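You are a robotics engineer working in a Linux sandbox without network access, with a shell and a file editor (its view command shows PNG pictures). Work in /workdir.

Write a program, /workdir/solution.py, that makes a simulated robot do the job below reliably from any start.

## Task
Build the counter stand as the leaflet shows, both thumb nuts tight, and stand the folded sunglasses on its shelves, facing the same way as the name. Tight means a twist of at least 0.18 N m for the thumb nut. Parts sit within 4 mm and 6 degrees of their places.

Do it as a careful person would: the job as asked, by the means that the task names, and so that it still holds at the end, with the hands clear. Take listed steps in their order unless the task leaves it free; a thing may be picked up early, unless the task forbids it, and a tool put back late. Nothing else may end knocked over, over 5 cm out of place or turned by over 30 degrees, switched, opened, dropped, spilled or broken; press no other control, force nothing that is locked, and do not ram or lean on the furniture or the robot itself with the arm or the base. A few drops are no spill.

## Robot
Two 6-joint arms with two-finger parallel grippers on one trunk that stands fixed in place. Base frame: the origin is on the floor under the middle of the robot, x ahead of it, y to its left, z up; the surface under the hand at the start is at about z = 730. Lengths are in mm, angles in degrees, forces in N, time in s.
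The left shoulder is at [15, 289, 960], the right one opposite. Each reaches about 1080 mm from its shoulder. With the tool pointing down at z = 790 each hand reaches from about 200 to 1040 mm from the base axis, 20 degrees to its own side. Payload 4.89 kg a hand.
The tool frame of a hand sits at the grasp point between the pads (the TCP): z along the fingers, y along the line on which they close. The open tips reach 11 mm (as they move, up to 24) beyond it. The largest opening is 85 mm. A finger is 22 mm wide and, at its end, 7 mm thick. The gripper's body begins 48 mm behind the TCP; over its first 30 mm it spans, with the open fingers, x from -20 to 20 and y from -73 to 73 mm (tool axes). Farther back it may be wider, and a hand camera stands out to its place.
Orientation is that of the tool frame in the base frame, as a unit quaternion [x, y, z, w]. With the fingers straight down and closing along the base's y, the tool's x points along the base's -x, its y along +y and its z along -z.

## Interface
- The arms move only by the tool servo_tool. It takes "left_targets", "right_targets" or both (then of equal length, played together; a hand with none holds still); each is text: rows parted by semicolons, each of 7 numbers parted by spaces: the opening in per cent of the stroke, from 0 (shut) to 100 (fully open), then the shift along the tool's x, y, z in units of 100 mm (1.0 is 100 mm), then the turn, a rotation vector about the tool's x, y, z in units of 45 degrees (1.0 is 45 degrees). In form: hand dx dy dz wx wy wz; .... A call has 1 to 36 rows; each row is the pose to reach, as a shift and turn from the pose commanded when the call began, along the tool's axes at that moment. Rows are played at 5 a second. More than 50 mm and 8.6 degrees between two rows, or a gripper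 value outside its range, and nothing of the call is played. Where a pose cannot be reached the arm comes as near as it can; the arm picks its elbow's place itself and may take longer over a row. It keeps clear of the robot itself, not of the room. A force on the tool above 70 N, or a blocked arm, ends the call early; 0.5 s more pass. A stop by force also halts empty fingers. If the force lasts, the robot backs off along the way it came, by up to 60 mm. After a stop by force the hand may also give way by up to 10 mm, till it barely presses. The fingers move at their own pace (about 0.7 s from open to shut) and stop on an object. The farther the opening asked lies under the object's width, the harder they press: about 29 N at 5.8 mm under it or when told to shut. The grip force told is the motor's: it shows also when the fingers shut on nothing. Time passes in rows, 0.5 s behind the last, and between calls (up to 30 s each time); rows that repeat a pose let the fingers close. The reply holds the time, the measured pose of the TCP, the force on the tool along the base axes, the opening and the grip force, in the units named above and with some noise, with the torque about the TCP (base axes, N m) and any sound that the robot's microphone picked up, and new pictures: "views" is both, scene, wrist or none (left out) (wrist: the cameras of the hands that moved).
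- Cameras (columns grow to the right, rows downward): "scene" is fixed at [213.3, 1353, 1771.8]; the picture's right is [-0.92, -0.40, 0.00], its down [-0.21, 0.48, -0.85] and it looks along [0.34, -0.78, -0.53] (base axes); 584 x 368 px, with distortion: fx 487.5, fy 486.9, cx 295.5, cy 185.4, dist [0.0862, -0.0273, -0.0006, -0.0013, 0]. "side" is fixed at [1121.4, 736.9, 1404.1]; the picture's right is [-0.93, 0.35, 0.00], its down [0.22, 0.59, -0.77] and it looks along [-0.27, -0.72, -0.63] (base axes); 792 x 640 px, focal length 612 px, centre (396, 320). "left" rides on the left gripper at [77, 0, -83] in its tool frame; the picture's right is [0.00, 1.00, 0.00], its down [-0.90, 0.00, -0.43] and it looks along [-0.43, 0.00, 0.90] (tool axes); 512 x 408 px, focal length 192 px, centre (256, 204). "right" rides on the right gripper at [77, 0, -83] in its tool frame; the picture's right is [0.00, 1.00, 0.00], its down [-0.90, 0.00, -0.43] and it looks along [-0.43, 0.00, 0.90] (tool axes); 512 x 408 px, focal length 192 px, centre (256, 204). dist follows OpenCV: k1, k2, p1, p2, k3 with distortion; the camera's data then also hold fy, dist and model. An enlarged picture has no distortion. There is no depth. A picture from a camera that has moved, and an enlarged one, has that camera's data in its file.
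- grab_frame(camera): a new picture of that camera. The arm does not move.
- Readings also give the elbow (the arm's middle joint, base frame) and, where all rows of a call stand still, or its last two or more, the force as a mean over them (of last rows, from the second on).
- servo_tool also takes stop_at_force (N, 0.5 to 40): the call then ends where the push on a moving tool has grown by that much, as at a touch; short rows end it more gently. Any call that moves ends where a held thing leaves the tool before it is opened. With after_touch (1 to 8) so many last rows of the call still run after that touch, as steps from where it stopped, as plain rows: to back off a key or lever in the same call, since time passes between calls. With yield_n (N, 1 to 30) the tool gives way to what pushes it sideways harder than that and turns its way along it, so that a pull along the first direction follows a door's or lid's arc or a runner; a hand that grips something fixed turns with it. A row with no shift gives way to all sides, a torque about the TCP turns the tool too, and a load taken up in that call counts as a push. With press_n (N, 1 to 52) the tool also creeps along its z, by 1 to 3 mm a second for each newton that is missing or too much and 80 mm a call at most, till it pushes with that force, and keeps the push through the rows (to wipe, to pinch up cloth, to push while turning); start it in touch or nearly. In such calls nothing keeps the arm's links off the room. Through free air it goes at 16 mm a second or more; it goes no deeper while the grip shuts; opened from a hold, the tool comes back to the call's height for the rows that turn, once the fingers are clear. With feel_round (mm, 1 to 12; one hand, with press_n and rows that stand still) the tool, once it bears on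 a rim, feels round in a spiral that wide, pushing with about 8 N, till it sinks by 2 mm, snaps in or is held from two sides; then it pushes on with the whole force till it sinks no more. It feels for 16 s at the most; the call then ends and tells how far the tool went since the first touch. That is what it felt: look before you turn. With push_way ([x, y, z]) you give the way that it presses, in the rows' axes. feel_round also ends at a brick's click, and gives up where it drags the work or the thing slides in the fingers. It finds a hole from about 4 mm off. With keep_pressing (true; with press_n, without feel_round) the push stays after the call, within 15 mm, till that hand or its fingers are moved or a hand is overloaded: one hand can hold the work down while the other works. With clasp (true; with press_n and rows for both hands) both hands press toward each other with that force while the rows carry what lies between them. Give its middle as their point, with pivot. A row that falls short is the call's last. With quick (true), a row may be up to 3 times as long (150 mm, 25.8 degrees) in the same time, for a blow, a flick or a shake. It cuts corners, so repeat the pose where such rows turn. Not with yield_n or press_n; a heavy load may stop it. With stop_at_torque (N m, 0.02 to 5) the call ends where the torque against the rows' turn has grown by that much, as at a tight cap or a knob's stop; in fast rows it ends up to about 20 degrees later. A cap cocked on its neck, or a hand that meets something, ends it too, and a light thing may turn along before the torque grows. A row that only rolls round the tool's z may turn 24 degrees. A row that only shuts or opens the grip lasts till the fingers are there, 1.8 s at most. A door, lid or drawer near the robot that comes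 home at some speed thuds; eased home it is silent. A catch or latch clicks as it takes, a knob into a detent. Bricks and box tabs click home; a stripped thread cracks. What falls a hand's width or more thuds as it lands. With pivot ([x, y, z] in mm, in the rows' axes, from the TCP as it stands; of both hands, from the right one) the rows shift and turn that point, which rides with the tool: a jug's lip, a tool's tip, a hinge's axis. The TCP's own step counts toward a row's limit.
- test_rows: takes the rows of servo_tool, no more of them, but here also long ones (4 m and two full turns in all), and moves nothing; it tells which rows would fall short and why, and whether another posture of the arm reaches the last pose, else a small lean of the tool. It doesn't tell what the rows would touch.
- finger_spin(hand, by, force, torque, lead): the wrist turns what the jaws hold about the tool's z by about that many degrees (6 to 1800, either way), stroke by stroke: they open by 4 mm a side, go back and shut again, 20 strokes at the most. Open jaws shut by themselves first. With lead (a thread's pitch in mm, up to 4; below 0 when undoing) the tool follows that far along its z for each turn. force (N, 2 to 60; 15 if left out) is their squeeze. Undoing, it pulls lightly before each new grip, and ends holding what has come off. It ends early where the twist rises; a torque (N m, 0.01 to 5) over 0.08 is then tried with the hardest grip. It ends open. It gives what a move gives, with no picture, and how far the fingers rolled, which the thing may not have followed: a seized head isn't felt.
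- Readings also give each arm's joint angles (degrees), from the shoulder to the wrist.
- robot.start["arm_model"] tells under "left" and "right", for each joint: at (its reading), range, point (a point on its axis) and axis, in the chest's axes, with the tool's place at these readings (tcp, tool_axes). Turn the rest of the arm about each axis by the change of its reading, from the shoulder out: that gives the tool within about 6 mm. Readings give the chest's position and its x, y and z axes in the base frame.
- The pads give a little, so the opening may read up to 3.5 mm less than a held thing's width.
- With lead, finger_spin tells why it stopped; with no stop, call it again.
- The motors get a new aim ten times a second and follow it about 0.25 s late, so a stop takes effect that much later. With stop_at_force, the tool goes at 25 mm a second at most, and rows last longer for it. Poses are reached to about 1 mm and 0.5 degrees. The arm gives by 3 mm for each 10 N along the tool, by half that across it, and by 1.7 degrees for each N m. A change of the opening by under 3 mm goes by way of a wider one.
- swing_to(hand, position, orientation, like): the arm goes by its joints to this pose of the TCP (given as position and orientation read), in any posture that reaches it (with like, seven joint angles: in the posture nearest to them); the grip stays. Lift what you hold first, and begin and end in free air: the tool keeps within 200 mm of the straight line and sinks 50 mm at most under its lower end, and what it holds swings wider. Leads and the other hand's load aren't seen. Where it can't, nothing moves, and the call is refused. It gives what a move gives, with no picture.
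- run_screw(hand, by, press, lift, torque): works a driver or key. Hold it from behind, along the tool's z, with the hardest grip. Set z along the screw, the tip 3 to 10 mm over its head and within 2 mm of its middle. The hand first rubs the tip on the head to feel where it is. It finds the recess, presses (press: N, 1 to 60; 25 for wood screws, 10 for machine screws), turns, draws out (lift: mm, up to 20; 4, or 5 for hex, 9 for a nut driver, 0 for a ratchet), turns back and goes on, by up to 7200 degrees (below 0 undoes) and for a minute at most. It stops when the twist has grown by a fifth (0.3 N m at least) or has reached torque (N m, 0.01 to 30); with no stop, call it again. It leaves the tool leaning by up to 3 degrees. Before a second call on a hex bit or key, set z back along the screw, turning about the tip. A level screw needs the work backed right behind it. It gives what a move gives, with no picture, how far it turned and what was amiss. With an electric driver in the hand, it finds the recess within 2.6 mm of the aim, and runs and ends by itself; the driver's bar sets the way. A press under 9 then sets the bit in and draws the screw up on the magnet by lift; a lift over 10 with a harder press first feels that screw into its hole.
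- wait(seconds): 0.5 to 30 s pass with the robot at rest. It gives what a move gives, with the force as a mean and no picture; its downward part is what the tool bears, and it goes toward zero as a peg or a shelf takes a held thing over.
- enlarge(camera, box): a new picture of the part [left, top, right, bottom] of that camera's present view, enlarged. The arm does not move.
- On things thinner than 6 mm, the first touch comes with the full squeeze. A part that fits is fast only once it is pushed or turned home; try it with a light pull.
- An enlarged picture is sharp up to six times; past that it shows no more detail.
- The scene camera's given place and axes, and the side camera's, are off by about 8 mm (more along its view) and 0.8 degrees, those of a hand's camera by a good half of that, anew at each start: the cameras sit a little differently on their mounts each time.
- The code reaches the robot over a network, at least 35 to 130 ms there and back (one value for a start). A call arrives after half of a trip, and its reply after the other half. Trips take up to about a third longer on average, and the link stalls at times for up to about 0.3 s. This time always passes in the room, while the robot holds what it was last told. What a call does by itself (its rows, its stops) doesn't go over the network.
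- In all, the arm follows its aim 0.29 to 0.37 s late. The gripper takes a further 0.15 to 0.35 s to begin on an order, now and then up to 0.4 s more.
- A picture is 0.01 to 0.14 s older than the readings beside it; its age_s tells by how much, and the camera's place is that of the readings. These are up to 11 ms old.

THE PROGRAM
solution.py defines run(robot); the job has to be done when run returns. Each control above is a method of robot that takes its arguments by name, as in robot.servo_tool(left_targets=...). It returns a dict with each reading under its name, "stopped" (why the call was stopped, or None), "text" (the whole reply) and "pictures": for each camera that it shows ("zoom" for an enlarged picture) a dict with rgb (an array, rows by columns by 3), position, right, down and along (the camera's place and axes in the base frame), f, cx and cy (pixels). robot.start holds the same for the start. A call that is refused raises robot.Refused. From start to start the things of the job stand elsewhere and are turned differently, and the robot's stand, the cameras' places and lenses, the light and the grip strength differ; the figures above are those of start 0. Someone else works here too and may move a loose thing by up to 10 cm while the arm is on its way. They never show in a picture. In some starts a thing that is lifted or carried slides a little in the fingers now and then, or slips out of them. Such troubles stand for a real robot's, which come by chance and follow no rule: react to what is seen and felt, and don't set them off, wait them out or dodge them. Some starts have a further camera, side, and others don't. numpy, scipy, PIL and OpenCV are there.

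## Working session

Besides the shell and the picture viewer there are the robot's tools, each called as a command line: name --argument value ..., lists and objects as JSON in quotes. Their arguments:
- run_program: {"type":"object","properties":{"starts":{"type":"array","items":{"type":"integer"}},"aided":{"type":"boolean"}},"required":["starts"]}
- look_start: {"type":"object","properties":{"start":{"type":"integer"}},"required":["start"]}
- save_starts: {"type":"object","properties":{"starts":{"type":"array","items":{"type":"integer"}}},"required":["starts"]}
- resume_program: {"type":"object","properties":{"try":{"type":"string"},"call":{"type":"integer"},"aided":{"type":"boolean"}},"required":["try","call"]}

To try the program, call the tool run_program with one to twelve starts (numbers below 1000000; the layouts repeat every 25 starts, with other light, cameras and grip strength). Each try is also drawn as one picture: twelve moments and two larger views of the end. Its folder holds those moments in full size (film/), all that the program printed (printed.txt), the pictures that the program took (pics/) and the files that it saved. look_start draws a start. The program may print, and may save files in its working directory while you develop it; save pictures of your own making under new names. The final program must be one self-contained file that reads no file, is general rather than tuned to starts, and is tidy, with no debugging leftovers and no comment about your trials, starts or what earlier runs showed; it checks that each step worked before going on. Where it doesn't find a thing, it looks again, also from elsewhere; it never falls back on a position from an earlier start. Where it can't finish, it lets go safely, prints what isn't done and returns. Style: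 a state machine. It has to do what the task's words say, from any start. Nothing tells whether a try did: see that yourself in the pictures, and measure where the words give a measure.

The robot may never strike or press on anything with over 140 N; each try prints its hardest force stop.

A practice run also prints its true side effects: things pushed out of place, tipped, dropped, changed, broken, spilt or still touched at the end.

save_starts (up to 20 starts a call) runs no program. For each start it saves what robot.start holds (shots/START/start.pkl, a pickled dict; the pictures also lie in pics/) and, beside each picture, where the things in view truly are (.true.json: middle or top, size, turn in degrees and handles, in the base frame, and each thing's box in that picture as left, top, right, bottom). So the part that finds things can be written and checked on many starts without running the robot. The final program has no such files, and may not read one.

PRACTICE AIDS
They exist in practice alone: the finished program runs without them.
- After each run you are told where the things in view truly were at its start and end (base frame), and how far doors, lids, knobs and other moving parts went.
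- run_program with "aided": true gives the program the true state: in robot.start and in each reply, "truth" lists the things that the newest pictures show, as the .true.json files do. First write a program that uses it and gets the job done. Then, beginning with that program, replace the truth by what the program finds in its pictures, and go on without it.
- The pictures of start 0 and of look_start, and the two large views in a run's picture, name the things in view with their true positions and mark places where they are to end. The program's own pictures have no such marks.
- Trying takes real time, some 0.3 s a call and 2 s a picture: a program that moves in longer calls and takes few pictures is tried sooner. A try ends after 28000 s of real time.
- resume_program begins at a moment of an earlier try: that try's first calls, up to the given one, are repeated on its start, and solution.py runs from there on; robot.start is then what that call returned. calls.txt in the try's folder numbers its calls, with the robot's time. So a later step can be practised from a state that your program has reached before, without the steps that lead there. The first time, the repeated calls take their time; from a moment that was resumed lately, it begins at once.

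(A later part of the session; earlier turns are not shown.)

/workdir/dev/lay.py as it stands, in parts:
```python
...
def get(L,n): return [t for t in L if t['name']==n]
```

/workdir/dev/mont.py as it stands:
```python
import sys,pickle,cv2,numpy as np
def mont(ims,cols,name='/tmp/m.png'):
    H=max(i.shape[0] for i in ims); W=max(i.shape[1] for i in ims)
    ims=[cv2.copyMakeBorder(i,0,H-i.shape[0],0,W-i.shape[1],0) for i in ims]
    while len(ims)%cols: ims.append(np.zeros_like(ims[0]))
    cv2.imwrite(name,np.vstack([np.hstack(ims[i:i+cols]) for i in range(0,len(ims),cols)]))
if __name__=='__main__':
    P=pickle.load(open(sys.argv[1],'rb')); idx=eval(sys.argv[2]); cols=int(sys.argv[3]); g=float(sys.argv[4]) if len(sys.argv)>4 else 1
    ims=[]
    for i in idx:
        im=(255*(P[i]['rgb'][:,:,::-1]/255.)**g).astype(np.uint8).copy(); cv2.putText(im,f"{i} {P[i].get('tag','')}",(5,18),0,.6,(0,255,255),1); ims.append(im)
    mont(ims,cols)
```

```bash
cd /workdir; cat src/e_plan.py; cat src/f_cell.py
```

```text
# ---------------------------------------------------------------------------- planning

STAND_OFF = 85.0
HOVER = 7.0


class Trouble(Exception):
    """Something did not go as planned."""


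class NoWay(Trouble):
    """The arm can't get there."""


def grown(boxes, margin):
    out = boxes.copy()
    out[..., :3, :3] *= 1 + margin / np.linalg.norm(boxes[..., :3, :3], axis=-2, keepdims=True)
    return out


@functools.cache
def hand_boxes(opening):
    """The gripper, with a margin round all but its pads."""
    boxes = gripper_boxes(opening)
    return np.concatenate([boxes[:2], grown(boxes[2:], 3)])


def hands_of(grips, opened=False, releasing=False):
    return np.array([hand_boxes(grip.opening(releasing) if opened else grip.width) for grip in grips])


def visit_costs(arm, poses, grips, obstacles, rise, releasing=False):
    """What it costs the arm to take a part from, or leave it at, each pose by each grip (inf: it can't)."""
    tools = poses[:, None] @ tools_of(grips)
    shut, opened = hands_of(grips), hands_of(grips, True, releasing)
    stages = [(tools, shut), (along(Z, rise) @ tools, shut)]
    stages += [(tools @ along(Z, -back), opened) for back in (0, 25, 55, STAND_OFF)]
    joints, margins = arm.solve(np.array([stage for stage, _ in stages]))
    margin = np.where(np.ptp(joints[..., 5], axis=0) < 90, margins.min(0), -1)
    room = np.where(margin > 0, 10.0, -1.0)
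    for (_, hands), stage in zip(stages, joints):
        live = np.nonzero(room > 1.2)
        if len(live[0]):
            room[live] = np.minimum(room[live], clearance(arm.boxes(stage[live], hands[live[1]]), obstacles, 10))
    lean = np.degrees(np.arccos(np.clip(-tools[..., 2, 2], -1, 1)))
    costs = 0.6 * (lean / 60) ** 2 + 1.5 * np.maximum(0, 1 - margin / 20) ** 2 + 0.5 * (1 - room / 10) ** 2
    return np.where(room > 1.2, costs, np.inf)


def joint_path(arm, corners, spacing=10.0):
    """Joint angles along straight legs in joint space, about `spacing` of hand travel apart."""
    path = [corners[:1]]
    for start, end in zip(corners, corners[1:]):
        travel = np.radians(np.abs(end - start)) @ (900, 900, 550, 350, 300, 150)
        path.append(np.linspace(start, end, int(travel / spacing / 2) + 2)[1:])
    return np.concatenate(path)


def route(arm, start, goal, hand, obstacles, table):
    """A free way in joint space, and the room along it: out into free air, across, and in again."""
    low_things = np.concatenate([obstacles, [box((500, 1500), 1200, (0, table + 45))]])

    def ways_out(joints, wanted):
        tool = arm.links(joints)[0]
        inward = unit((arm.base - place_of(tool)) * (1, 1, 0))
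        shifts = np.array([up * Z + back * inward for up in (0, 30, 70, 120, 180, 250) for back in (0, 30, 80, 160)])
        ends, margins = arm.solve(np.concatenate([frame(shifts) @ tool, tool @ along(Z, [-50, -110])]))
        costs = np.r_[length(shifts), 50, 110]
        usable = (margins > -2) & (np.abs(ends[:, 5] - joints[5]) < 90)
        usable[usable] = clearance(arm.boxes(ends[usable], hand), low_things, wanted) >= wanted
        least = min(clearance(arm.boxes(joints, hand), obstacles, wanted) - 2, wanted - 2)
        return [(cost, end) for cost, end in zip(costs[usable], ends[usable])
                if clearance(arm.boxes(joint_path(arm, np.array([joints, end])), hand), obstacles, wanted).min() > least]

    def free(corners, wanted):
        path = joint_path(arm, np.array(corners), 20)
        return clearance(arm.boxes(path, hand), low_things, wanted).min() > wanted - 3

    for wanted in (35, 18, 8):
        pairs = sorted(itertools.product(ways_out(start, wanted), ways_out(goal, wanted)), key=lambda p: p[0][0] + p[1][0])
        trials = [[first, last] for (_, first), (_, last) in pairs[:100:3] + pairs[100::12]]
        trials += [[first, (first + last) / 2 + (0, -up, bend, bend - up, 0, 0), last]
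                   for up, bend in ((15, 0), (30, 10), (45, 35)) for (_, first), (_, last) in pairs[::max(1, len(pairs) // 6)]]
        for corners in trials:
            if (np.array(corners) < JOINT_HIGH + 2).all() and free(corners, wanted):
                path = joint_path(arm, np.array([start, *corners, goal]), 4)
                return path, clearance(arm.boxes(path, hand), obstacles, 35)
    raise NoWay(f"the {arm.name} arm finds no free way")


def viewpoints(arm, target, points, obstacles, screens, slants, distances, prefer=None):
    """Tool frames from which the arm's camera sees the points round `target`, the best first."""
    options = np.array(list(itertools.product(range(0, 360, 20), slants, distances, range(0, 360, 45))), float)
    heading, slant, distance, roll = options.T
    rays = frame(target) @ about(Z, heading) @ about(Y, 180 - slant)
    cameras = rays @ along(Z, -distance) @ about(Z, roll) @ about(X, -12)
    tools = cameras @ inv(CAMERA_MOUNT)
    joints, margins = arm.solve(tools)
    live = (margins > 6) & (tools[:, 2, 2] < 0.1)
    live[live] = clearance(arm.boxes(joints[live], hand_boxes(STROKE)), obstacles, 40) >= 40
    tools, joints, eyes = tools[live], joints[live], place_of(cameras[live])
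    spots, index = np.unique(eyes.round(1), axis=0, return_inverse=True)
    unseen = hidden(spots, points, screens, 3).mean(1)[index]
    costs = 6 * unseen + np.abs(joints - arm.joints).max(1) / 200 + np.maximum(0, 1 - margins[live] / 25)
    costs += (distance[live] - distances[0]) / 300 + np.abs(slant[live] - slants[0]) / 50
    if prefer:
        costs += prefer(unit(target - eyes))
    return tools[np.argsort(costs)]


@dataclass(eq=False)
class Plan:
    """How a part gets on: who holds it and how, and to which pose it goes for what."""
    cost: float
    arm: Arm
    grip: Grip
    action: str
    pose: np.ndarray
    next_grip: Grip = None


def cheapest(grips, costs, count):
    order = [i for i in np.argsort(costs)[:count] if np.isfinite(costs[i])]
    return [grips[i] for i in order], costs[order]


def spread(grips, costs, count):
    """Cheap grips that differ from one another."""
    grips, costs = cheapest(grips, costs, len(grips))
    tools, chosen = tools_of(grips), []
    handicap = np.zeros(len(grips))
    for _ in range(min(count, len(grips))):
        chosen.append(np.argmin(costs + handicap))
        distance, angle = apart(tools[chosen[-1]], tools)
        handicap = np.maximum(handicap, 1.5 * np.exp(-distance / 40 - angle / 30))
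        handicap[chosen] = np.inf
    return [grips[i] for i in chosen], costs[chosen]


class Planner:
    """Finds the way of one thing to its seat: straight, from hand to hand, or by way of the table."""

    def __init__(self, cell, thing, step):
        self.cell, self.thing, self.step, self.shape = cell, thing, step, thing.shape
        self.obstacles = cell.obstacles(thing)
        self.seats = cell.foot.pose @ step.seat @ self.shape.turns
        if self.shape is MIRROR:
            self.seats = np.concatenate(along(Z, [0, 8, 16, 24, 32])[:, None] @ self.seats)
        self.drops = self.seats[:, 2, 3] - self.seats[0, 2, 3]

    def seating(self, arm, grips):
        """The cost of seating the thing by each grip, and the seat that goes with it."""
        costs = np.concatenate([
            visit_costs(arm, self.seats[self.drops == drop], grips, self.obstacles, self.step.entry + HOVER - drop, True)
            + drop / 3 for drop in np.unique(self.drops)])
        costs[:, [grip.askew for grip in grips]] = np.inf
        return costs.min(0) + [grip.cost for grip in grips], self.seats[costs.argmin(0)]

    def endings(self):
        """For each arm, good grips by which it can seat the thing, with their costs."""
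        return {arm: spread(self.shape.grips, self.seating(arm, self.shape.grips)[0], 24) for arm in self.cell.arms}

    def picks(self, grips):
        if self.shape is NUT:
            grips = [replace(grip, tool=turn @ grip.tool) for turn in self.shape.turns for grip in grips]
        costs = {arm: visit_costs(arm, self.thing.pose[None], grips, self.obstacles, self.cell.rise(self.thing))[0]
                 for arm in self.cell.arms}
        return {arm: cheapest(grips, costs[arm], len(grips)) for arm in costs if np.isfinite(costs[arm]).any()}

    def askew_grips(self):
        """Grips turned off the part's faces, for what is too far away to take squarely."""
        grips = []
        for grip in self.shape.grips:
            closing = (self.thing.pose @ grip.tool)[:3, 1]
            axes = [Z] + [unit(np.cross(Z, closing))] * (self.shape is BOARD)
            if (self.thing.pose @ grip.tool)[2, 2] < -0.4:
                for axis, angle in itertools.product(axes, (-32, -22, -12, 12, 22, 32)):
                    turn = frame(grip.spot, self.thing.pose[:3, :3].T @ axis * angle) @ frame(np.negative(grip.spot))
                    grips.append(replace(grip, tool=turn @ grip.tool, slack=16 + abs(angle) * 0.9, askew=True,
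                                         cost=min(grip.cost, 0.6) + abs(angle) / 15))
        return self.shape.admitted(grips)

    def from_table(self):
        plan = self.onward(self.picks(self.shape.grips))
        if (plan is None or plan.cost > 6) and self.step.flat:
            plan = min(filter(None, [plan, self.by_table(self.picks(self.askew_grips()))]), key=lambda p: p.cost, default=None)
        return plan

    def onward(self, holds):
        """The best plan from any of the holds: {arm: (grips, costs so far)}."""
        plans = []
        for arm, (grips, costs) in holds.items():
            ends, seats = self.seating(arm, grips)
            best = np.argmin(costs + ends)
            if np.isfinite(ends[best]):
                plans.append(Plan(costs[best] + ends[best], arm, grips[best], "seat", seats[best]))
        if min((plan.cost for plan in plans), default=np.inf) > 3:
            plans += filter(None, [self.by_table(holds) if self.step.flat else self.by_hand(holds)])
        return min(plans, key=lambda plan: plan.cost, default=None)

    def by_table(self, holds):
        spots = self.cell.free_spots(self.thing)
        if not len(spots) or not holds:
            return None
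        onward = np.full(len(spots), np.inf)
        for arm, (grips, costs) in self.endings.items():
            if grips:
                onward = np.minimum(onward, (visit_costs(arm, spots, grips, self.obstacles, 20) + costs).min(1))
        plans = []
        for arm, (grips, costs) in holds.items():
            grips, costs = spread(grips, costs + [min(grip.cost, 0.6 + 3 * grip.askew) for grip in grips], 12)
            total = visit_costs(arm, spots, grips, self.obstacles, 20, True) + costs + onward[:, None] + 1.5
            spot, grip = np.unravel_index(total.argmin(), total.shape)
            if np.isfinite(total.min()):
                plans.append(Plan(total.min(), arm, grips[grip], "put down", spots[spot]))
        return min(plans, key=lambda plan: plan.cost, default=None)

    def by_hand(self, holds):
        def sweep(grips):
            opened = hands_of(grips, True)
            return tools_of(grips)[:, None] @ np.concatenate([along(Z, -back) @ opened for back in (0, 25, 55)], 1)

        pairs = []
        for giver, (grips, costs) in holds.items():
            taker = self.cell.other(giver)
            grips, costs = spread(grips, costs + [grip.cost / 2 for grip in grips], 60)
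            shut, swept = tools_of(grips)[:, None] @ hands_of(grips), sweep(grips)
            for end, end_cost in zip(*self.endings[taker]):
                room = np.minimum(clearance(shut, sweep([end])[0], 15),
                                  clearance(swept, end.tool @ hand_boxes(end.width), 15))
                pairs += [(cost + end_cost + 2 * (1 - gap / 15) ** 2, giver, grip, end)
                          for cost, gap, grip in zip(costs, room, grips) if gap > 4]
        places = [(x, y, self.cell.table + z) for x, z in ((560, 230), (680, 300)) for y in (-120, 0, 120)]
        poses = (frame(places)[:, None] @ about(Z, np.arange(0, 360, 20)) @ frame(-self.shape.middle)).reshape(-1, 4, 4)
        poses = poses[clearance(poses[:, None] @ self.shape.hull, self.obstacles, 50) >= 50]
        plans = []
        for cost, giver, grip, end in sorted(pairs, key=lambda pair: pair[0])[:80:2]:
            taker = self.cell.other(giver)
            costs = (visit_costs(giver, poses, [grip], self.obstacles, 0) + visit_costs(taker, poses, [end], self.obstacles, 0))[:, 0]
            for index in np.argsort(costs)[:min(4, np.isfinite(costs).sum())]:
                backs = along(Z, [0, -STAND_OFF])
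                first, second = (arm.boxes(arm.solve(poses[index] @ hold.tool @ backs)[0], hand_boxes(hold.opening()))
                                 for arm, hold in ((giver, grip), (taker, end)))
                if min(clearance(a[:, :6], np.concatenate(b), 40).min() for a, b in ((first, second), (second, first))) >= 40:
                    plans.append(Plan(cost + costs[index] / 2 + 1.5, giver, grip, "hand over", poses[index], end))
                    break
            if len(plans) >= 5:
                break
        return min(plans, key=lambda plan: plan.cost, default=None)


# ---------------------------------------------------------------------------- the robot in its cell

STRAIGHT_DOWN = about(Y, 180)


class Cell:
    """The robot, what it knows of the things round it, and its basic moves."""

    def __init__(self, robot):
        self.robot = robot
        self.arms = [Arm("left", robot.start), Arm("right", robot.start)]
        self.table = 730.0
        self.things = []
        self.table_outline = None

    def named(self, name):
        return [thing for thing in self.things if thing.name == name]

    @property
    def foot(self):
        return self.named("foot")[0]

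    def other(self, arm):
        return self.arms[arm is self.arms[0]]

    def obstacles(self, *without):
        room = [box((450, 1600), 1200, (self.table - 100, self.table)), TRUNK]
        return np.concatenate([room] + [thing.hull for thing in self.things if thing not in without])

    def rise(self, thing):
        """How far a thing must be lifted straight up to come free."""
        return 26.0 if thing.name in ("short post", "long post", "upright", "mirror") else 15.0

    def free_spots(self, thing, count=120):
        """Poses on the table at which the thing can be put down with room round it."""
        grid = [(x, y, self.table) for x in range(640, 900, 30) for y in range(-560, 500, 30)]
        grid = [p for p in grid if cv2.pointPolygonTest(self.table_outline, p[:2], True) > 30]
        poses = (frame(grid)[:, None] @ about(Z, np.arange(0, 360, 20)) @ frame(-thing.shape.middle * (1, 1, 0))).reshape(-1, 4, 4)
        bounds = box(*zip(thing.shape.corners.min(0), thing.shape.corners.max(0)))
        room = clearance(poses[:, None] @ bounds, self.obstacles(thing)[2:], 70)
        order = np.argsort(-room + 0.05 * np.abs(poses[:, 0, 3] - 740) + np.random.default_rng(0).uniform(0, 20, len(poses)))
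        return poses[order[room[order] > 20][:count]]

    def call(self, control, **arguments):
        reply = getattr(self.robot, control)(**arguments)
        for arm in self.arms:
            if f"{arm.name}_position" in reply:
                arm.read(reply)
                if arm.load:
                    arm.load.pose = arm.tool @ inv(arm.grip.tool)
        return reply

    def play(self, arm, tools, opening=None, **options):
        """Plays tool frames as rows. Tells why the arm stopped early, if it did."""
        if opening is not None:
            arm.opening = opening
        while len(tools):
            steps = inv(arm.command) @ tools
            wide = np.nonzero(length(turn_of(steps)) > 160)[0]
            count = min([36, len(tools), *wide[:1]])
            rows = np.column_stack([np.full(count, arm.opening / STROKE * 100),
                                    place_of(steps[:count]) / 100, turn_of(steps[:count]) / 45])
            text = "; ".join(" ".join(f"{value:.6f}" for value in row) for row in rows)
            stopped = self.call("servo_tool", **{f"{arm.name}_targets": text}, **options)["stopped"]
            if stopped or "press_n" in options:
                arm.command = arm.tool
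                return stopped
            arm.command, tools = tools[count - 1], tools[count:]
        return None

    def glide(self, arm, tool, step=25.0, **options):
        """A straight move."""
        distance, angle = apart(arm.command, tool)
        count = int(max(distance / step, angle / 6)) + 1
        return self.play(arm, blend(arm.command, tool, np.arange(1, count + 1) / count), **options)

    def grip(self, arm, opening):
        self.play(arm, arm.command[None], opening)

    def settle(self, arm, tool, within=0.4, tries=4):
        """Goes to a tool frame close by in free air, and trims the pose till it reads right."""
        for _ in range(tries):
            arm.command = blend(arm.command, arm.tool, 0.7)
            if self.glide(arm, tool, 12):
                raise Trouble(f"the {arm.name} hand met something")
            distance, angle = apart(arm.tool, tool)
            if distance < within and angle < within * 0.7:
                break

    def travel(self, arm, tool, opening=None):
        """Takes the arm, and what it holds, through free air to a tool frame."""
        (start, goal), (_, margin) = arm.solve(np.array([arm.command, tool]))
        if margin < -3:
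            raise NoWay(f"the {arm.name} arm can't reach the pose")
        if arm.load:
            hand = np.concatenate([hand_boxes(arm.grip.width), inv(arm.grip.tool) @ arm.load.shape.hull])
        else:
            hand = hand_boxes(arm.opening)
            hand = hand if opening is None else np.concatenate([hand, hand_boxes(opening)])
        obstacles = np.concatenate([self.obstacles(arm.load), grown(self.other(arm).body(), 5)])
        path, room = route(arm, start, goal, hand, obstacles, self.table)
        tools = arm.links(path)[0]
        distance, angle = apart(tools[:-1], tools[1:])
        pace = np.clip(np.minimum(room[:-1], room[1:]) / 30, 0.3, 1)
        effort = np.r_[0, np.cumsum(np.maximum(distance / 46, angle / 8) / pace + 1e-6)]
        marks = np.linspace(0, effort[-1], int(effort[-1]) + 2)[1:]
        rows = arm.links(np.column_stack([np.interp(marks, effort, joint) for joint in path.T]))[0]
        stopped = self.play(arm, np.concatenate([rows, [tool]]), opening)
        missed = apart(arm.tool, tool)[0]
        arm.command = blend(arm.command, arm.tool, 0.6 if missed < 6 else 1)
        if stopped or missed > 12:
            raise Trouble(f"the {arm.name} arm did not arrive: {stopped}")

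    def park(self, arm):
        home = frame((arm.base[0] + 380, arm.base[1] + 60 * arm.side, self.table + 330)) @ STRAIGHT_DOWN
        if apart(arm.tool, home)[0] > 20:
            self.travel(arm, home, STROKE)

    def look(self, arm, points, margin=0.12):
        """A picture of the arm's camera, enlarged to what it takes to show the points."""
        local = carry(inv(arm.tool @ CAMERA_MOUNT), points)
        pixels = np.clip(FOCAL * local[:, :2] / np.maximum(local[:, 2:], 1) + FRAME_SIZE / 2, 0, FRAME_SIZE)
        share = np.clip((np.ptp(pixels, axis=0) / FRAME_SIZE).max() * (1 + 2 * margin), 1 / 6, 1)
        half = FRAME_SIZE * share / 2
        middle = np.clip((pixels.min(0) + pixels.max(0)) / 2, half, FRAME_SIZE - half)
        reply = self.call("enlarge", camera=arm.name, box=[round(v) for v in (*(middle - half), *(middle + half))])
        screens = np.concatenate([arm.body()[6:-3], self.other(arm).body()])
        picture = Picture(reply["pictures"]["zoom"], arm, screens)
        arm.offsets.append(place_of(picture.tool) - place_of(arm.reading))
        return picture

    def observe(self, arm, points, slants=(15, 0, 30, 45), distances=(280, 350, 450), prefer=None, avoid=()):
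        """Takes the arm's empty hand to where its camera sees the points."""
        obstacles = np.concatenate([self.obstacles(), self.other(arm).body(), *avoid])
        screens = np.concatenate([self.other(arm).body()] + [t.pose @ t.shape.solids for t in self.things])
        for tool in viewpoints(arm, points.mean(0), points, obstacles, screens, slants, distances, prefer)[:40:8]:
            try:
                self.travel(arm, tool, STROKE)
                return True
            except NoWay:
                continue
        return False
```

```bash
cd /workdir; cat dev/aid1.py; cat dev/off.py; cat dev/cs.py; cat dev/mp.py
```

```text
import pickle,time,traceback
np.set_printoptions(precision=1,suppress=True,linewidth=170)
SH={'concrete foot':FOOT,'drilled block':BLOCK,'grooved upright':UPRIGHT,'long maple post':LONG_POST,'short maple post':SHORT_POST,'mirror panel':MIRROR,'name board':BOARD,'sample sunglasses':GLASSES,'small shelf':SHELF,'thumb nut':NUT}
NM={'concrete foot':'foot','drilled block':'block','grooved upright':'upright','long maple post':'long post','short maple post':'short post','mirror panel':'mirror','name board':'board','small shelf':'shelf','thumb nut':'nut'}
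def tname(t): return NM.get(t['name']) or ('orange glasses' if t['size'][2]==44 else 'white glasses')
def tpose(t):
    T=frame(np.array(t['centre'])-Z*t['size'][2]/2,[0,0,t['yaw']])
    if t['tilt']<1: T[2,3]=t['foot_top_z'][0]
    return T@frame((0,21,0)) if 'shelf' in t['name'] else T
class Dev(Cell):
    truth=[]; cases=[]; t=0
    def call(self,control,**a):
        r=super().call(control,**a); self.last=r; self.t=r.get('t',self.t)
        if r.get('pictures') and r.get('truth') is not None: self.truth=[t for t in r['truth'] if t['name'] in SH]
        if r.get('stopped'): print('      stop:',r['stopped'][:150])
        if 'sound' in r['text'] or 'heard' in r['text']: print('      SOUND',[l for l in r['text'].split('\n') if 'sound' in l or 'heard' in l])
        return r
    def case(self,kind,pics,thing=None,**kw):
        self.cases.append(dict(kind=kind,thing=self.things.index(thing) if thing else None,things=[(t.name,t.pose.copy()) for t in self.things],truth=self.truth,
            pics=[dict(png=cv2.imencode('.png',p.rgb)[1],arm=p.arm.name,screens=p.screens,mount=p.mount,focal=p.focal,centre=p.centre) for p in pics],**kw))
    def true_of(self,thing):
        c=[t for t in self.truth if tname(t)==thing.name]
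        return min(c,key=lambda t:length(place_of(tpose(t))-place_of(thing.pose))) if c else None
    def report(self,thing,tag,ref=None):
        t=self.true_of(thing); ref=thing.pose if ref is None else ref
        if t is None: print('   ',tag,'not in truth'); return
        d=inv(ref)@tpose(t); print('   ',tag,'truth-belief',place_of(d),'yaw %.0f tilt %d'%(turn_of(d)[2],t['tilt']))
def cube(p,r): return p+np.array(list(itertools.product((-r,r),repeat=3)))
def run(robot):
    c=Dev(robot)
    try: job(c)
    except Exception: print(traceback.format_exc()[-900:])
    pickle.dump(c.cases,open('cases.pkl','wb'))
def job(c):
    L,R=c.arms; pics=[]; seen={}
    for arm,ys in ((R,(-480,-200)),(L,(330,60))):
        for y in ys:
            for x,pitch in ((700,26),(760,53)):
                cam=frame((x,y,1200))@about(Y,180-pitch)@about(Z,90)
                c.travel(arm,cam@inv(CAMERA_MOUNT),STROKE)
                pics.append(c.look(arm,carry(cam,np.array([[-.72,-.97,1],[.72,.17,1]])*100),0))
                for t in c.truth: seen[t['name'],tuple(t['centre'])]=t
        c.park(arm)
    c.truth=list(seen.values()); c.things=[Thing(tname(t),SH[t['name']],tpose(t)) for t in c.truth]
    c.table_outline=cv2.convexHull(np.concatenate([carry(t.pose,t.shape.corners) for t in c.things])[:,:2].astype(np.float32))
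    c.things.append(Thing('easel',EASEL,frame((1020,265,730),(0,0,-92))))
    c.case('survey',pics)
    holes=carry(c.foot.pose,np.c_[FOOT_HOLES,[36]*4]); pics=[]
    for arm in c.arms:
        for k,(sl,d) in enumerate((((10,0,20),(220,280)),((40,30),(260,330)),((40,30),(260,330)))):
            ob=np.concatenate([c.obstacles(),c.other(arm).body()]); sc=np.concatenate([t.pose@t.shape.solids for t in c.things])
            T=viewpoints(arm,holes.mean(0),holes,ob,sc,sl,d); T=T[:len(T)//3]
            prev=np.array([p.tool for p in pics if p.arm is arm]+[STRAIGHT_DOWN])
            T=T[np.argmax(np.minimum(apart(T[:,None],prev)[1].min(1),100)-np.arange(len(T))/len(T)*40)]
            c.travel(arm,T,STROKE); pics.append(c.look(arm,carry(c.foot.pose,FOOT.corners*(.8,1,1))))
        c.park(arm)
    c.case('calibrate',pics,c.foot)
    done=[]
    for st in STEPS:
        for leg in range(4):
            ps=[(Planner(c,th,st).from_table(),th) for th in c.named(st.name) if th not in done]
            p,th=min(ps,key=lambda x:x[0].cost if x[0] else 999); arm=p.arm
            print('t=%.0f'%c.t,st.name,arm.name,p.action,'cost %.1f'%p.cost,'askew'*p.grip.askew,'spot',p.grip.spot,'w',p.grip.width,'lean %.0f'%np.degrees(np.arccos(-(th.pose@p.grip.tool)[2,2])))
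            c.park(c.other(arm))
            c.travel(arm,th.pose@p.grip.tool@along(Z,-STAND_OFF),p.grip.opening())
            pic=c.look(arm,carry(th.pose,th.shape.corners),.25); c.case('pick',[pic],th)
            t=c.true_of(th); moved=length(place_of(tpose(t))-place_of(th.pose)) if t else 0
            if t: th.pose=tpose(t)
            if moved>6: print('    MOVED',moved,t); continue
            tool=th.pose@p.grip.tool
            c.settle(arm,tool@along(Z,-STAND_OFF),1.5,1)
            if c.glide(arm,tool@along(Z,-22),stop_at_force=8): raise Trouble('approach')
            c.settle(arm,tool@along(Z,-20),.7,2)
            if c.glide(arm,tool,stop_at_force=8): raise Trouble('approach')
            c.grip(arm,p.grip.width-3 if 'glasses' in st.name else 0)
            print('    shut: w',arm.width,'F',arm.force,'grip',c.last[arm.name+'_finger_force'],'off',place_of(inv(tool)@arm.tool))
            g=replace(p.grip,tool=p.grip.tool.copy()); g.tool[:3,3]+=g.tool[:3,:3]@(place_of(inv(tool)@arm.tool)*(1,0,1))
            arm.load,arm.grip=th,g
            c.glide(arm,along(Z,c.rise(th))@arm.command,10); print('    lifted: w',arm.width,'F',arm.force)
            p=Planner(c,th,st).onward({arm:([g],np.zeros(1))})
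            if p.action=='put down':
                tool=p.pose@g.tool; c.travel(arm,along(Z,20)@tool)
                pic=c.look(arm,carry(th.pose,th.shape.corners),.2); c.case('held',[pic],th,grip=g.tool); c.report(th,'over table')
                c.glide(arm,along(Z,-6)@tool,stop_at_force=3); print('    down at',(arm.tool-tool)[2,3])
                release(c,arm); continue
            if p.action=='hand over':
                tk=c.other(arm); c.travel(arm,p.pose@g.tool); tool=th.pose@p.next_grip.tool
                c.travel(tk,tool@along(Z,-STAND_OFF),p.next_grip.opening())
                pics=[c.look(a,carry(th.pose,th.shape.corners),.15) for a in(arm,tk)]; c.case('hand',pics,th,grip=g.tool); c.report(th,'hand over')
                c.settle(tk,tool@along(Z,-STAND_OFF),1.5,1); c.glide(tk,tool@along(Z,-26),stop_at_force=6); c.settle(tk,tool@along(Z,-24)); c.glide(tk,tool,stop_at_force=5)
                c.grip(tk,0); print('    both hold',arm.force,tk.force,tk.width)
                g=replace(p.next_grip,tool=p.next_grip.tool.copy()); g.tool[:3,3]+=g.tool[:3,:3]@(place_of(inv(tool)@tk.tool)*(1,0,1))
                tk.load,tk.grip=th,g; release(c,arm); c.park(arm); arm=tk
                p=Planner(c,th,st).onward({arm:([g],np.zeros(1))}); assert p.action=='seat'
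            seat=c.foot.pose@st.seat; tool=p.pose@g.tool; drop=(p.pose-seat)[2,3]; hover=along(Z,st.entry+HOVER-drop)@tool
            c.travel(arm,hover); print('    hover: w',arm.width)
            ob=c.other(arm); mate=place_of(seat)+Z*st.entry
            pts=np.concatenate([carry(th.pose,th.shape.corners),cube(mate,25)])
            key=np.concatenate([carry(th.pose,th.shape.corners),carry(seat,cube(Z*st.entry,12))]); own=unit(mate-place_of(arm.tool@CAMERA_MOUNT))
            sweep=[arm.boxes(arm.solve(T)[0],hand_boxes(g.opening())) for T in(tool,tool@along(Z,-STAND_OFF))]
            front=c.foot.pose[:3,1]
            ok=c.observe(ob,key,(62,50,75),(330,420,520),lambda w:np.abs(w@own)+(1.5*(1-np.abs(w@front)) if st.name in('mirror','board') or 'glasses' in st.name else 0),sweep)
            c.settle(arm,hover)
            pics=[c.look(arm,pts,.1)]+([c.look(ob,pts,.1)] if ok else []); c.case('hover',pics,th,grip=g.tool,step=STEPS.index(st)); c.report(th,'hover')
            for a in range(3):
                c.glide(arm,along(Z,-3)@tool,stop_at_force=3 if 'glasses' in st.name else 6); h=(arm.tool-tool)[2,3]
                print('    lowered to %.1f'%h,'F',arm.force,'lat',place_of(arm.tool-tool)[:2])
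                if h<1.5 or 'glasses' in st.name: break
                c.play(arm,np.array([arm.command]*2),press_n=8,feel_round=3,push_way=list(arm.command[:3,:3].T@-Z)); h=(arm.tool-tool)[2,3]
                print('    felt to %.1f'%h,'lat',place_of(arm.tool-tool)[:2],c.last.get(arm.name+'_mean force'))
                if h<1.5 or st.name=='nut': break
            if st.name=='nut':
                for k in range(6):
                    t0=c.t; r=c.call('finger_spin',hand=arm.name,by=1800,force=15,torque=.25,lead=1.0)
                    print('    spin %.0fs'%(c.t-t0),'h %.1f'%(arm.tool-tool)[2,3],'w',arm.width,[l for l in r['text'].split('\n') if not l.startswith(('left_','right_','chest','t:'))])
                    arm.command=arm.tool; arm.opening=arm.width
                    if 'tight' in r['text'] or 'twist' in r['text'] or r['stopped']: break
            release(c,arm)
            pics=[c.look(arm,pts-Z*st.entry,.1)]+([c.look(ob,pts-Z*st.entry,.1)] if ok else []); c.case('seated',pics,th,step=STEPS.index(st)); c.report(th,'SEATED',seat)
            th.pose=p.pose@along(Z,-drop); done.append(th); break
    for a in c.arms: c.park(a)
    print('END t',c.t)
def release(c,arm):
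    g=arm.grip; arm.load=None; c.grip(arm,g.opening(True)); arm.grip=None
    c.glide(arm,arm.command@along(Z,-STAND_OFF),20)
import sys,pickle,time,glob,importlib; sys.path[:0]=['/tmp','/workdir/dev']
import subprocess; subprocess.run('cat /workdir/src/[a-z]_*.py > /tmp/core.py',shell=True)
t0=time.time()
from core import *
print('import %.1f'%(time.time()-t0))
import core
from lay import layout,get
np.set_printoptions(precision=2,suppress=True,linewidth=170)
def tpose(t):
    T=frame([*t['centre'][:2],t['foot_top_z'][0]],[0,0,t['yaw']])
    return T@frame((0,21,0)) if 'shelf' in t['name'] else T
SH={'concrete foot':FOOT,'drilled block':BLOCK,'grooved upright':UPRIGHT,'long maple post':LONG_POST,'short maple post':SHORT_POST,'mirror panel':MIRROR,'name board':BOARD,'sample sunglasses':GLASSES,'small shelf':SHELF,'thumb nut':NUT}
NM={'concrete foot':'foot','drilled block':'block','grooved upright':'upright','long maple post':'long post','short maple post':'short post','mirror panel':'mirror','name board':'board','small shelf':'shelf','thumb nut':'nut'}
def from_truth(L):
    return [Thing(NM.get(t['name']) or ('orange glasses' if t['size'][2]==44 else 'white glasses'),SH[t['name']],tpose(t)) for t in L if t['name'] in SH]
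def things(s):
    W=from_truth(layout(s))
    if not any(t.name=='block' for t in W):
        lp=[t for t in W if t.name=='long post'][0]; W.append(Thing('block',BLOCK,lp.pose@frame((-45,71.5,-6))))
    return W
def start(s): return pickle.load(open(f'/workdir/shots/{s}/start.pkl','rb'))
if __name__=='__main__':
    for n in 'FOOT BLOCK SHORT_POST LONG_POST UPRIGHT SHELF NUT MIRROR BOARD GLASSES'.split():
        S=getattr(core,n); print(n,len(S.points),len(S.grips))
    for s in range(25):
        W=things(s); print(s,len(W),' '.join('%s(%d,%d|%d)'%(t.name[:3],*t.pose[:2,3],turn_of(t.pose)[2]) for t in W if t.name in('foot','block','board','shelf','nut','orange glasses','white glasses')))
import sys,pickle,cv2,numpy as np
sys.path.insert(0,'/workdir/dev')
from mont import mont
C=pickle.load(open(f'/workdir/runs/{sys.argv[1]}/cases.pkl','rb'))
if len(sys.argv)==2:
    print([(i,c['kind'],c['things'][c['thing']][0] if c['thing'] is not None else '') for i,c in enumerate(C)])
else:
    ims=[]
    sel=[i for i,c in enumerate(C) if c['kind']==sys.argv[2]] if sys.argv[2].isalpha() else eval(sys.argv[2])
    k=float(sys.argv[4]) if len(sys.argv)>4 else 1
    for i in sel:
        for p in C[i]['pics']:
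            im=(255*(cv2.imdecode(p['png'],1)[:,:,::-1]/255.)**.75).astype(np.uint8); im=cv2.resize(im,None,fx=k,fy=k,interpolation=cv2.INTER_AREA)
            cv2.putText(im,f"{i} {p['arm'][0]} f{p['focal']:.0f}",(4,14),0,.5,(0,255,255),1); ims.append(im)
    mont(ims,int(sys.argv[3]))
import sys,pickle,cv2,numpy as np
sys.path.insert(0,'/workdir/dev')
from mont import mont
def ramp(v,a,b): return np.clip((v-a)/(b-a),0,1)
def maps(rgb,tab):
    L=np.log(cv2.GaussianBlur(rgb.astype(np.float32),(0,0),1.0)+4)-tab
    a,b,l=L[...,0]-L[...,1],L[...,2]-L[...,1],L[...,1]
    M={}
    M['maple']=np.minimum.reduce([ramp(a-b,.09,.15),ramp(a,.025,.05),ramp(b,-.33,-.25),ramp(a,.22,.15),ramp(l,-1.7,-1.4)])
    M['block']=np.minimum.reduce([ramp(b-a,.17,.25),ramp(l,-1.5,-1.2)])
    M['black']=np.maximum(np.minimum(ramp(l,-.8,-1.2),ramp(b,-.1,0)),np.minimum.reduce([ramp(b,.02,.045),ramp(l,-.1,-.3),ramp(b-a,.24,.18)]))
    M['brass']=np.minimum(ramp(b,-.17,-.35),ramp(a+.15*b,.22,.14))
    M['orange']=ramp(a+.15*b,.14,.3)
    M['white']=np.minimum.reduce([ramp(b,.02,.045),ramp(l,-.6,-.3),ramp(b-a,.2,.15)])
    return M
COL=dict(maple=(0,255,0),block=(255,0,0),black=(160,0,160),brass=(0,255,255),orange=(0,0,255),white=(255,255,255))
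ims=[]
for run,idx in eval(sys.argv[1]):
    C=pickle.load(open(f'/workdir/runs/{run}/cases.pkl','rb')); P=C[0]['pics']
    for i in idx:
        rgb=cv2.imdecode(P[i]['png'],1); r0=cv2.imdecode(P[i//4*4+2]['png'],1); tab=np.log(np.median(r0[150:380,80:430].reshape(-1,3),0)+4).astype(np.float32)
        M=maps(rgb,tab); o=sum(M[k][...,None]*np.array(COL[k]) for k in M)
        ims+=[cv2.resize(x,None,fx=.62,fy=.62,interpolation=cv2.INTER_AREA) for x in(rgb[:,:,::-1].copy(),np.clip(o,0,255).astype(np.uint8))]
mont(ims,6)
```

```bash
cd /workdir; cat dev/mont.py; python3 dev/cs.py 010_start2; python3 dev/cs.py 010_start2 survey 4 0.9
```

```text
import sys,pickle,cv2,numpy as np
def mont(ims,cols,name='/tmp/m.png'):
    H=max(i.shape[0] for i in ims); W=max(i.shape[1] for i in ims)
    ims=[cv2.copyMakeBorder(i,0,H-i.shape[0],0,W-i.shape[1],0) for i in ims]
    while len(ims)%cols: ims.append(np.zeros_like(ims[0]))
    cv2.imwrite(name,np.vstack([np.hstack(ims[i:i+cols]) for i in range(0,len(ims),cols)]))
if __name__=='__main__':
    P=pickle.load(open(sys.argv[1],'rb')); idx=eval(sys.argv[2]); cols=int(sys.argv[3]); g=float(sys.argv[4]) if len(sys.argv)>4 else 1
    ims=[]
    for i in idx:
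        im=(255*(P[i]['rgb'][:,:,::-1]/255.)**g).astype(np.uint8).copy(); cv2.putText(im,f"{i} {P[i].get('tag','')}",(5,18),0,.6,(0,255,255),1); ims.append(im)
    mont(ims,cols)
[(0, 'survey', ''), (1, 'calibrate', 'foot'), (2, 'pick', 'short post'), (3, 'hover', 'short post'), (4, 'seated', 'short post'), (5, 'pick', 'long post'), (6, 'hover', 'long post'), (7, 'seated', 'long post'), (8, 'pick', 'shelf'), (9, 'hover', 'shelf'), (10, 'seated', 'shelf'), (11, 'pick', 'shelf'), (12, 'hover', 'shelf'), (13, 'seated', 'shelf'), (14, 'pick', 'nut'), (15, 'hover', 'nut'), (16, 'seated', 'nut'), (17, 'pick', 'nut'), (18, 'hover', 'nut'), (19, 'seated', 'nut'), (20, 'pick', 'upright'), (21, 'hover', 'upright'), (22, 'seated', 'upright'), (23, 'pick', 'upright'), (24, 'hover', 'upright'), (25, 'seated', 'upright'), (26, 'pick', 'mirror'), (27, 'hover', 'mirror'), (28, 'seated', 'mirror'), (29, 'pick', 'board'), (30, 'hover', 'board'), (31, 'seated', 'board'), (32, 'pick', 'orange glasses'), (33, 'hover', 'orange glasses'), (34, 'seated', 'orange glasses'), (35, 'pick', 'white glasses'), (36, 'pick', 'white glasses'), (37, 'hover', 'white glasses'), (38, 'seated', 'white glasses')]
```

View /tmp/m.png

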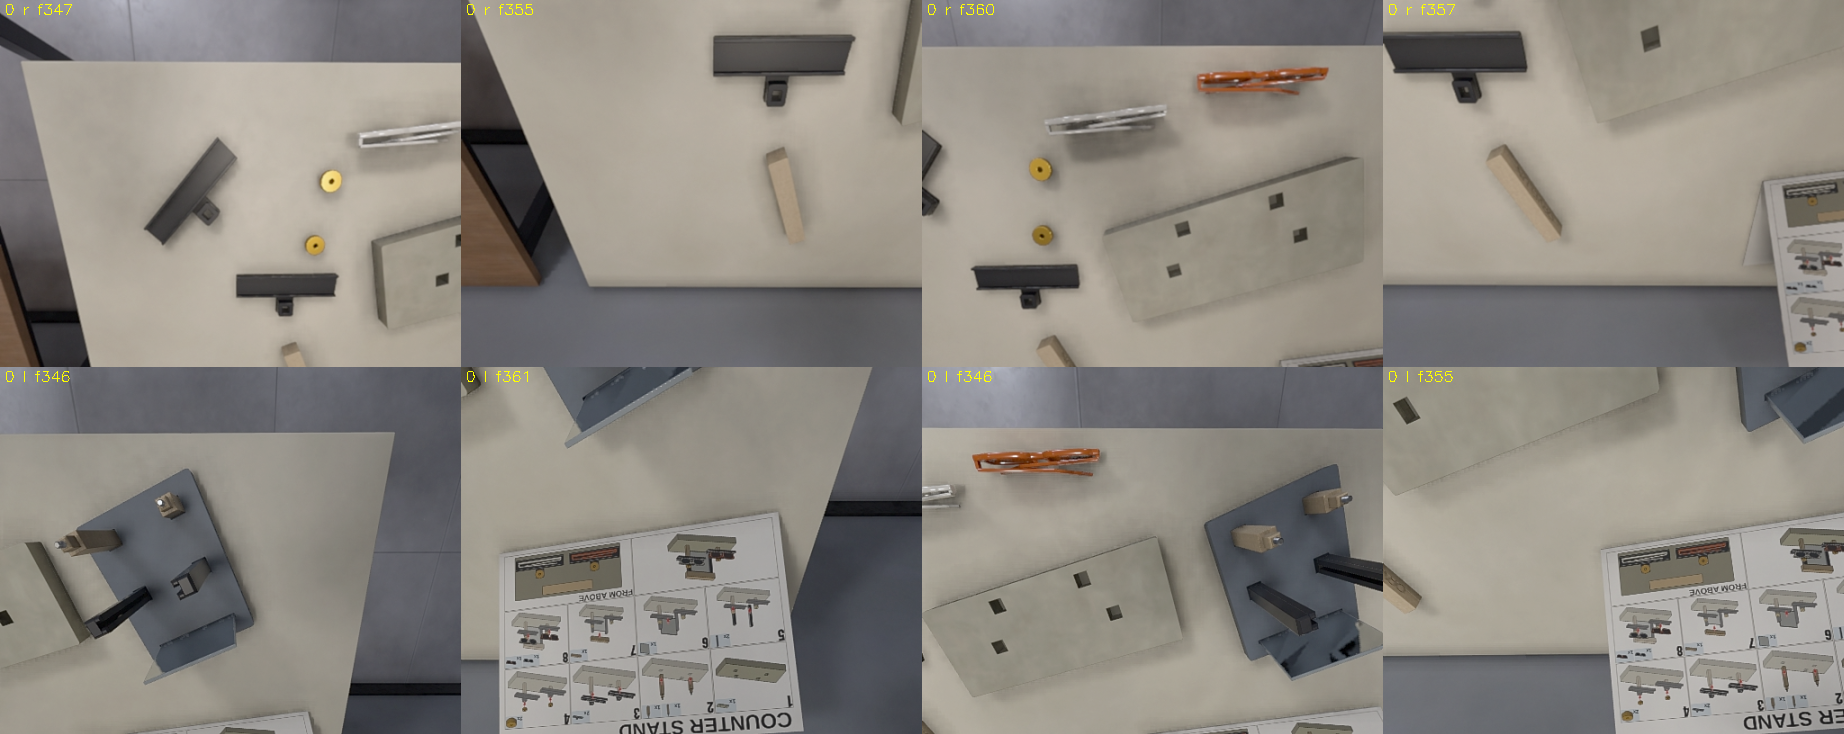

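```bash
cd /workdir; python3 dev/cs.py 010_start2 hover 6 0.62
```

```text
(no output)
```

View /tmp/m.png

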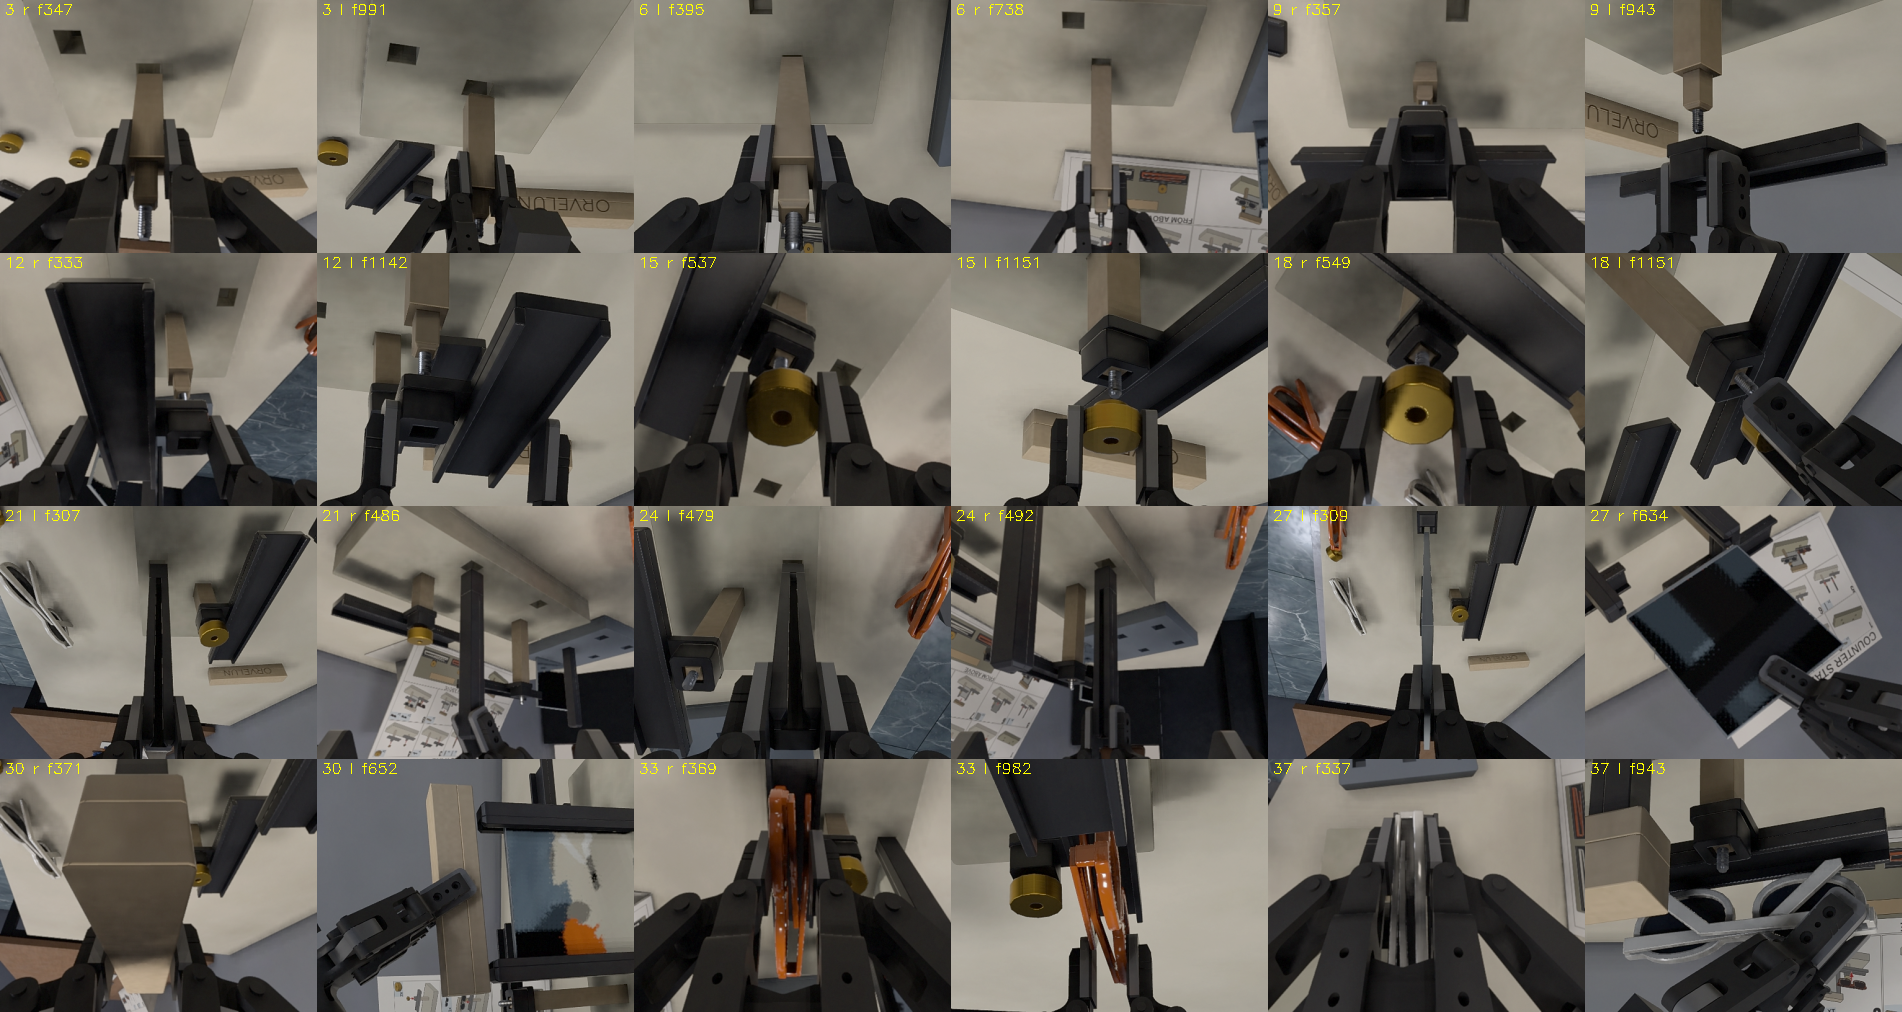

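```bash
cd /workdir; cat dev/sv.py | head -40; python3 -c "
import pickle
P=pickle.load(open('runs/009_start0/survey.pkl','rb')); print(type(P),len(P)); 
p=P[0] if isinstance(P,list) else P
print({k:(getattr(v,'shape',None) or (v if k!='truth' else v[:1])) for k,v in p.items()})
C=pickle.load(open('runs/010_start2/cases.pkl','rb')); print(C[0]['truth'][0]); print([ (t['name'],t['centre'],t['yaw'],t['size']) for t in C[0]['truth']])
P=pickle.load(open('runs/006_start0/pics.pkl','rb')); print(len(P),[p.get('tag') for p in P], P[0].keys())
"; cat dev/lay.py; cat dev/meas.py | head -40
```

```text
import sys; sys.path.insert(0,'/workdir/dev')
import pickle,glob,cv2,numpy as np
from mont import mont
ims=[]
for s in eval(sys.argv[1]):
    f=sorted(glob.glob(f'/workdir/runs/*_start{s}/survey.pkl'))[-1]
    P,T=pickle.load(open(f,'rb'))
    for i in (2,3,1,0):
        ims.append(cv2.resize(P[i]['rgb'][::-1,::-1,::-1].copy() if 0 else P[i]['rgb'][:,:,::-1].copy(),None,fx=.9,fy=.9,interpolation=cv2.INTER_AREA))
mont(ims,4)
<class 'tuple'> 2
import json,glob,pickle
import numpy as np
def layout(s):
    T={}
    for f in glob.glob(f'/workdir/shots/{s}/pics/*.true.json'):
        for t in json.load(open(f))['things']:
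            if 'temple' in t['name']: continue
            T[(t['name'],tuple(t['centre']))]=t
    return [T[k] for k in sorted(T)]
def get(L,n): return [t for t in L if t['name']==n]
from qlib import *
from scipy.optimize import least_squares
from scipy.ndimage import map_coordinates
def campose(pic,d):
    Rc=np.c_[pic['right'],pic['down'],pic['along']]; Rc=Rot.from_matrix(Rc).as_matrix()
    return np.array(pic['position'])+Rc@d[:3], Rc@rotv(d[3:6])
def proj(pic,d,P):
    c,Rc=campose(pic,d); X=(np.atleast_2d(P)-c)@Rc
    k=1+(d[6] if len(d)>6 else 0)
    return X[:,:2]/X[:,2:]*pic['f']*k+[pic['cx'],pic['cy']]+OFF
OFF=np.array([-.5,-.5])
def backproj(pic,d,uv,z):
    c,Rc=campose(pic,d); r=Rc@np.r_[(np.array(uv)-OFF-[pic['cx'],pic['cy']])/pic['f'],1]
    return c+r*(z-c[2])/r[2]
def gray(pic):
    if 'g' not in pic: pic['g']=cv2.GaussianBlur(pic['rgb'].astype(np.float32),(0,0),.6)
    return pic['g']
def search(pic,uv,n,r,pol=0):
    s=np.arange(-r-1,r+1.01,.5); t=np.c_[-n[:,1],n[:,0]]
    prof=0
    for k in(-1,0,1):
        P=uv[:,None]+n[:,None]*s[None,:,None]+k*t[:,None]
        prof=prof+cv2.remap(gray(pic),P[...,0].astype(np.float32),P[...,1].astype(np.float32),cv2.INTER_LINEAR,borderMode=cv2.BORDER_REPLICATE)/3
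    g=prof[:,2:]-prof[:,:-2]; s=s[1:-1]
    m=np.linalg.norm(g,axis=2) if pol==0 else np.maximum(pol*g.sum(2)/1.73,0)
    w=m*np.exp(-.5*(s/r)**2)
    i=np.clip(w[:,1:-1].argmax(1)+1,1,len(s)-2); a=np.arange(len(uv))
    den=m[a,i-1]-2*m[a,i]+m[a,i+1]
    off=np.clip(np.where(den<-1e-6,.5*(m[a,i-1]-m[a,i+1])/np.minimum(den,-1e-6),0),-1,1)
    return s[i]+off*.5,m[a,i]
def draw(pic,d,segs,k=2,g=.7):
    im=cv2.resize((255*(pic['rgb'][:,:,::-1]/255.)**g).astype(np.uint8),None,fx=k,fy=k,interpolation=cv2.INTER_CUBIC)
    for A,B in segs:
        a,b=(proj(pic,d,np.array([A,B]))+.5)*k-.5
        if np.abs(np.r_[a,b]).max()<1e4: cv2.line(im,tuple(np.round(a*16).astype(int)),tuple(np.round(b*16).astype(int)),(0,255,0),1,cv2.LINE_AA,4)
    return im
def fit(pics,segf,x0,free,radii=(10,6,4,3,2,2),pol=0,ns=8,minm=6):
    """x: dict name->value ; segf(x,pic)-> array (n,2,3); x['d0..6']"""
    x=dict(x0); D=lambda x:np.array([x.get('d%d'%i,0) for i in range(7)])
    ts=(np.arange(ns)+1)/(ns+1)Traceback (most recent call last):
  File "<string>", line 5, in <module>
    print({k:(getattr(v,'shape',None) or (v if k!='truth' else v[:1])) for k,v in p.items()})
                                                                                  ^^^^^^^
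AttributeError: 'tuple' object has no attribute 'items'
```

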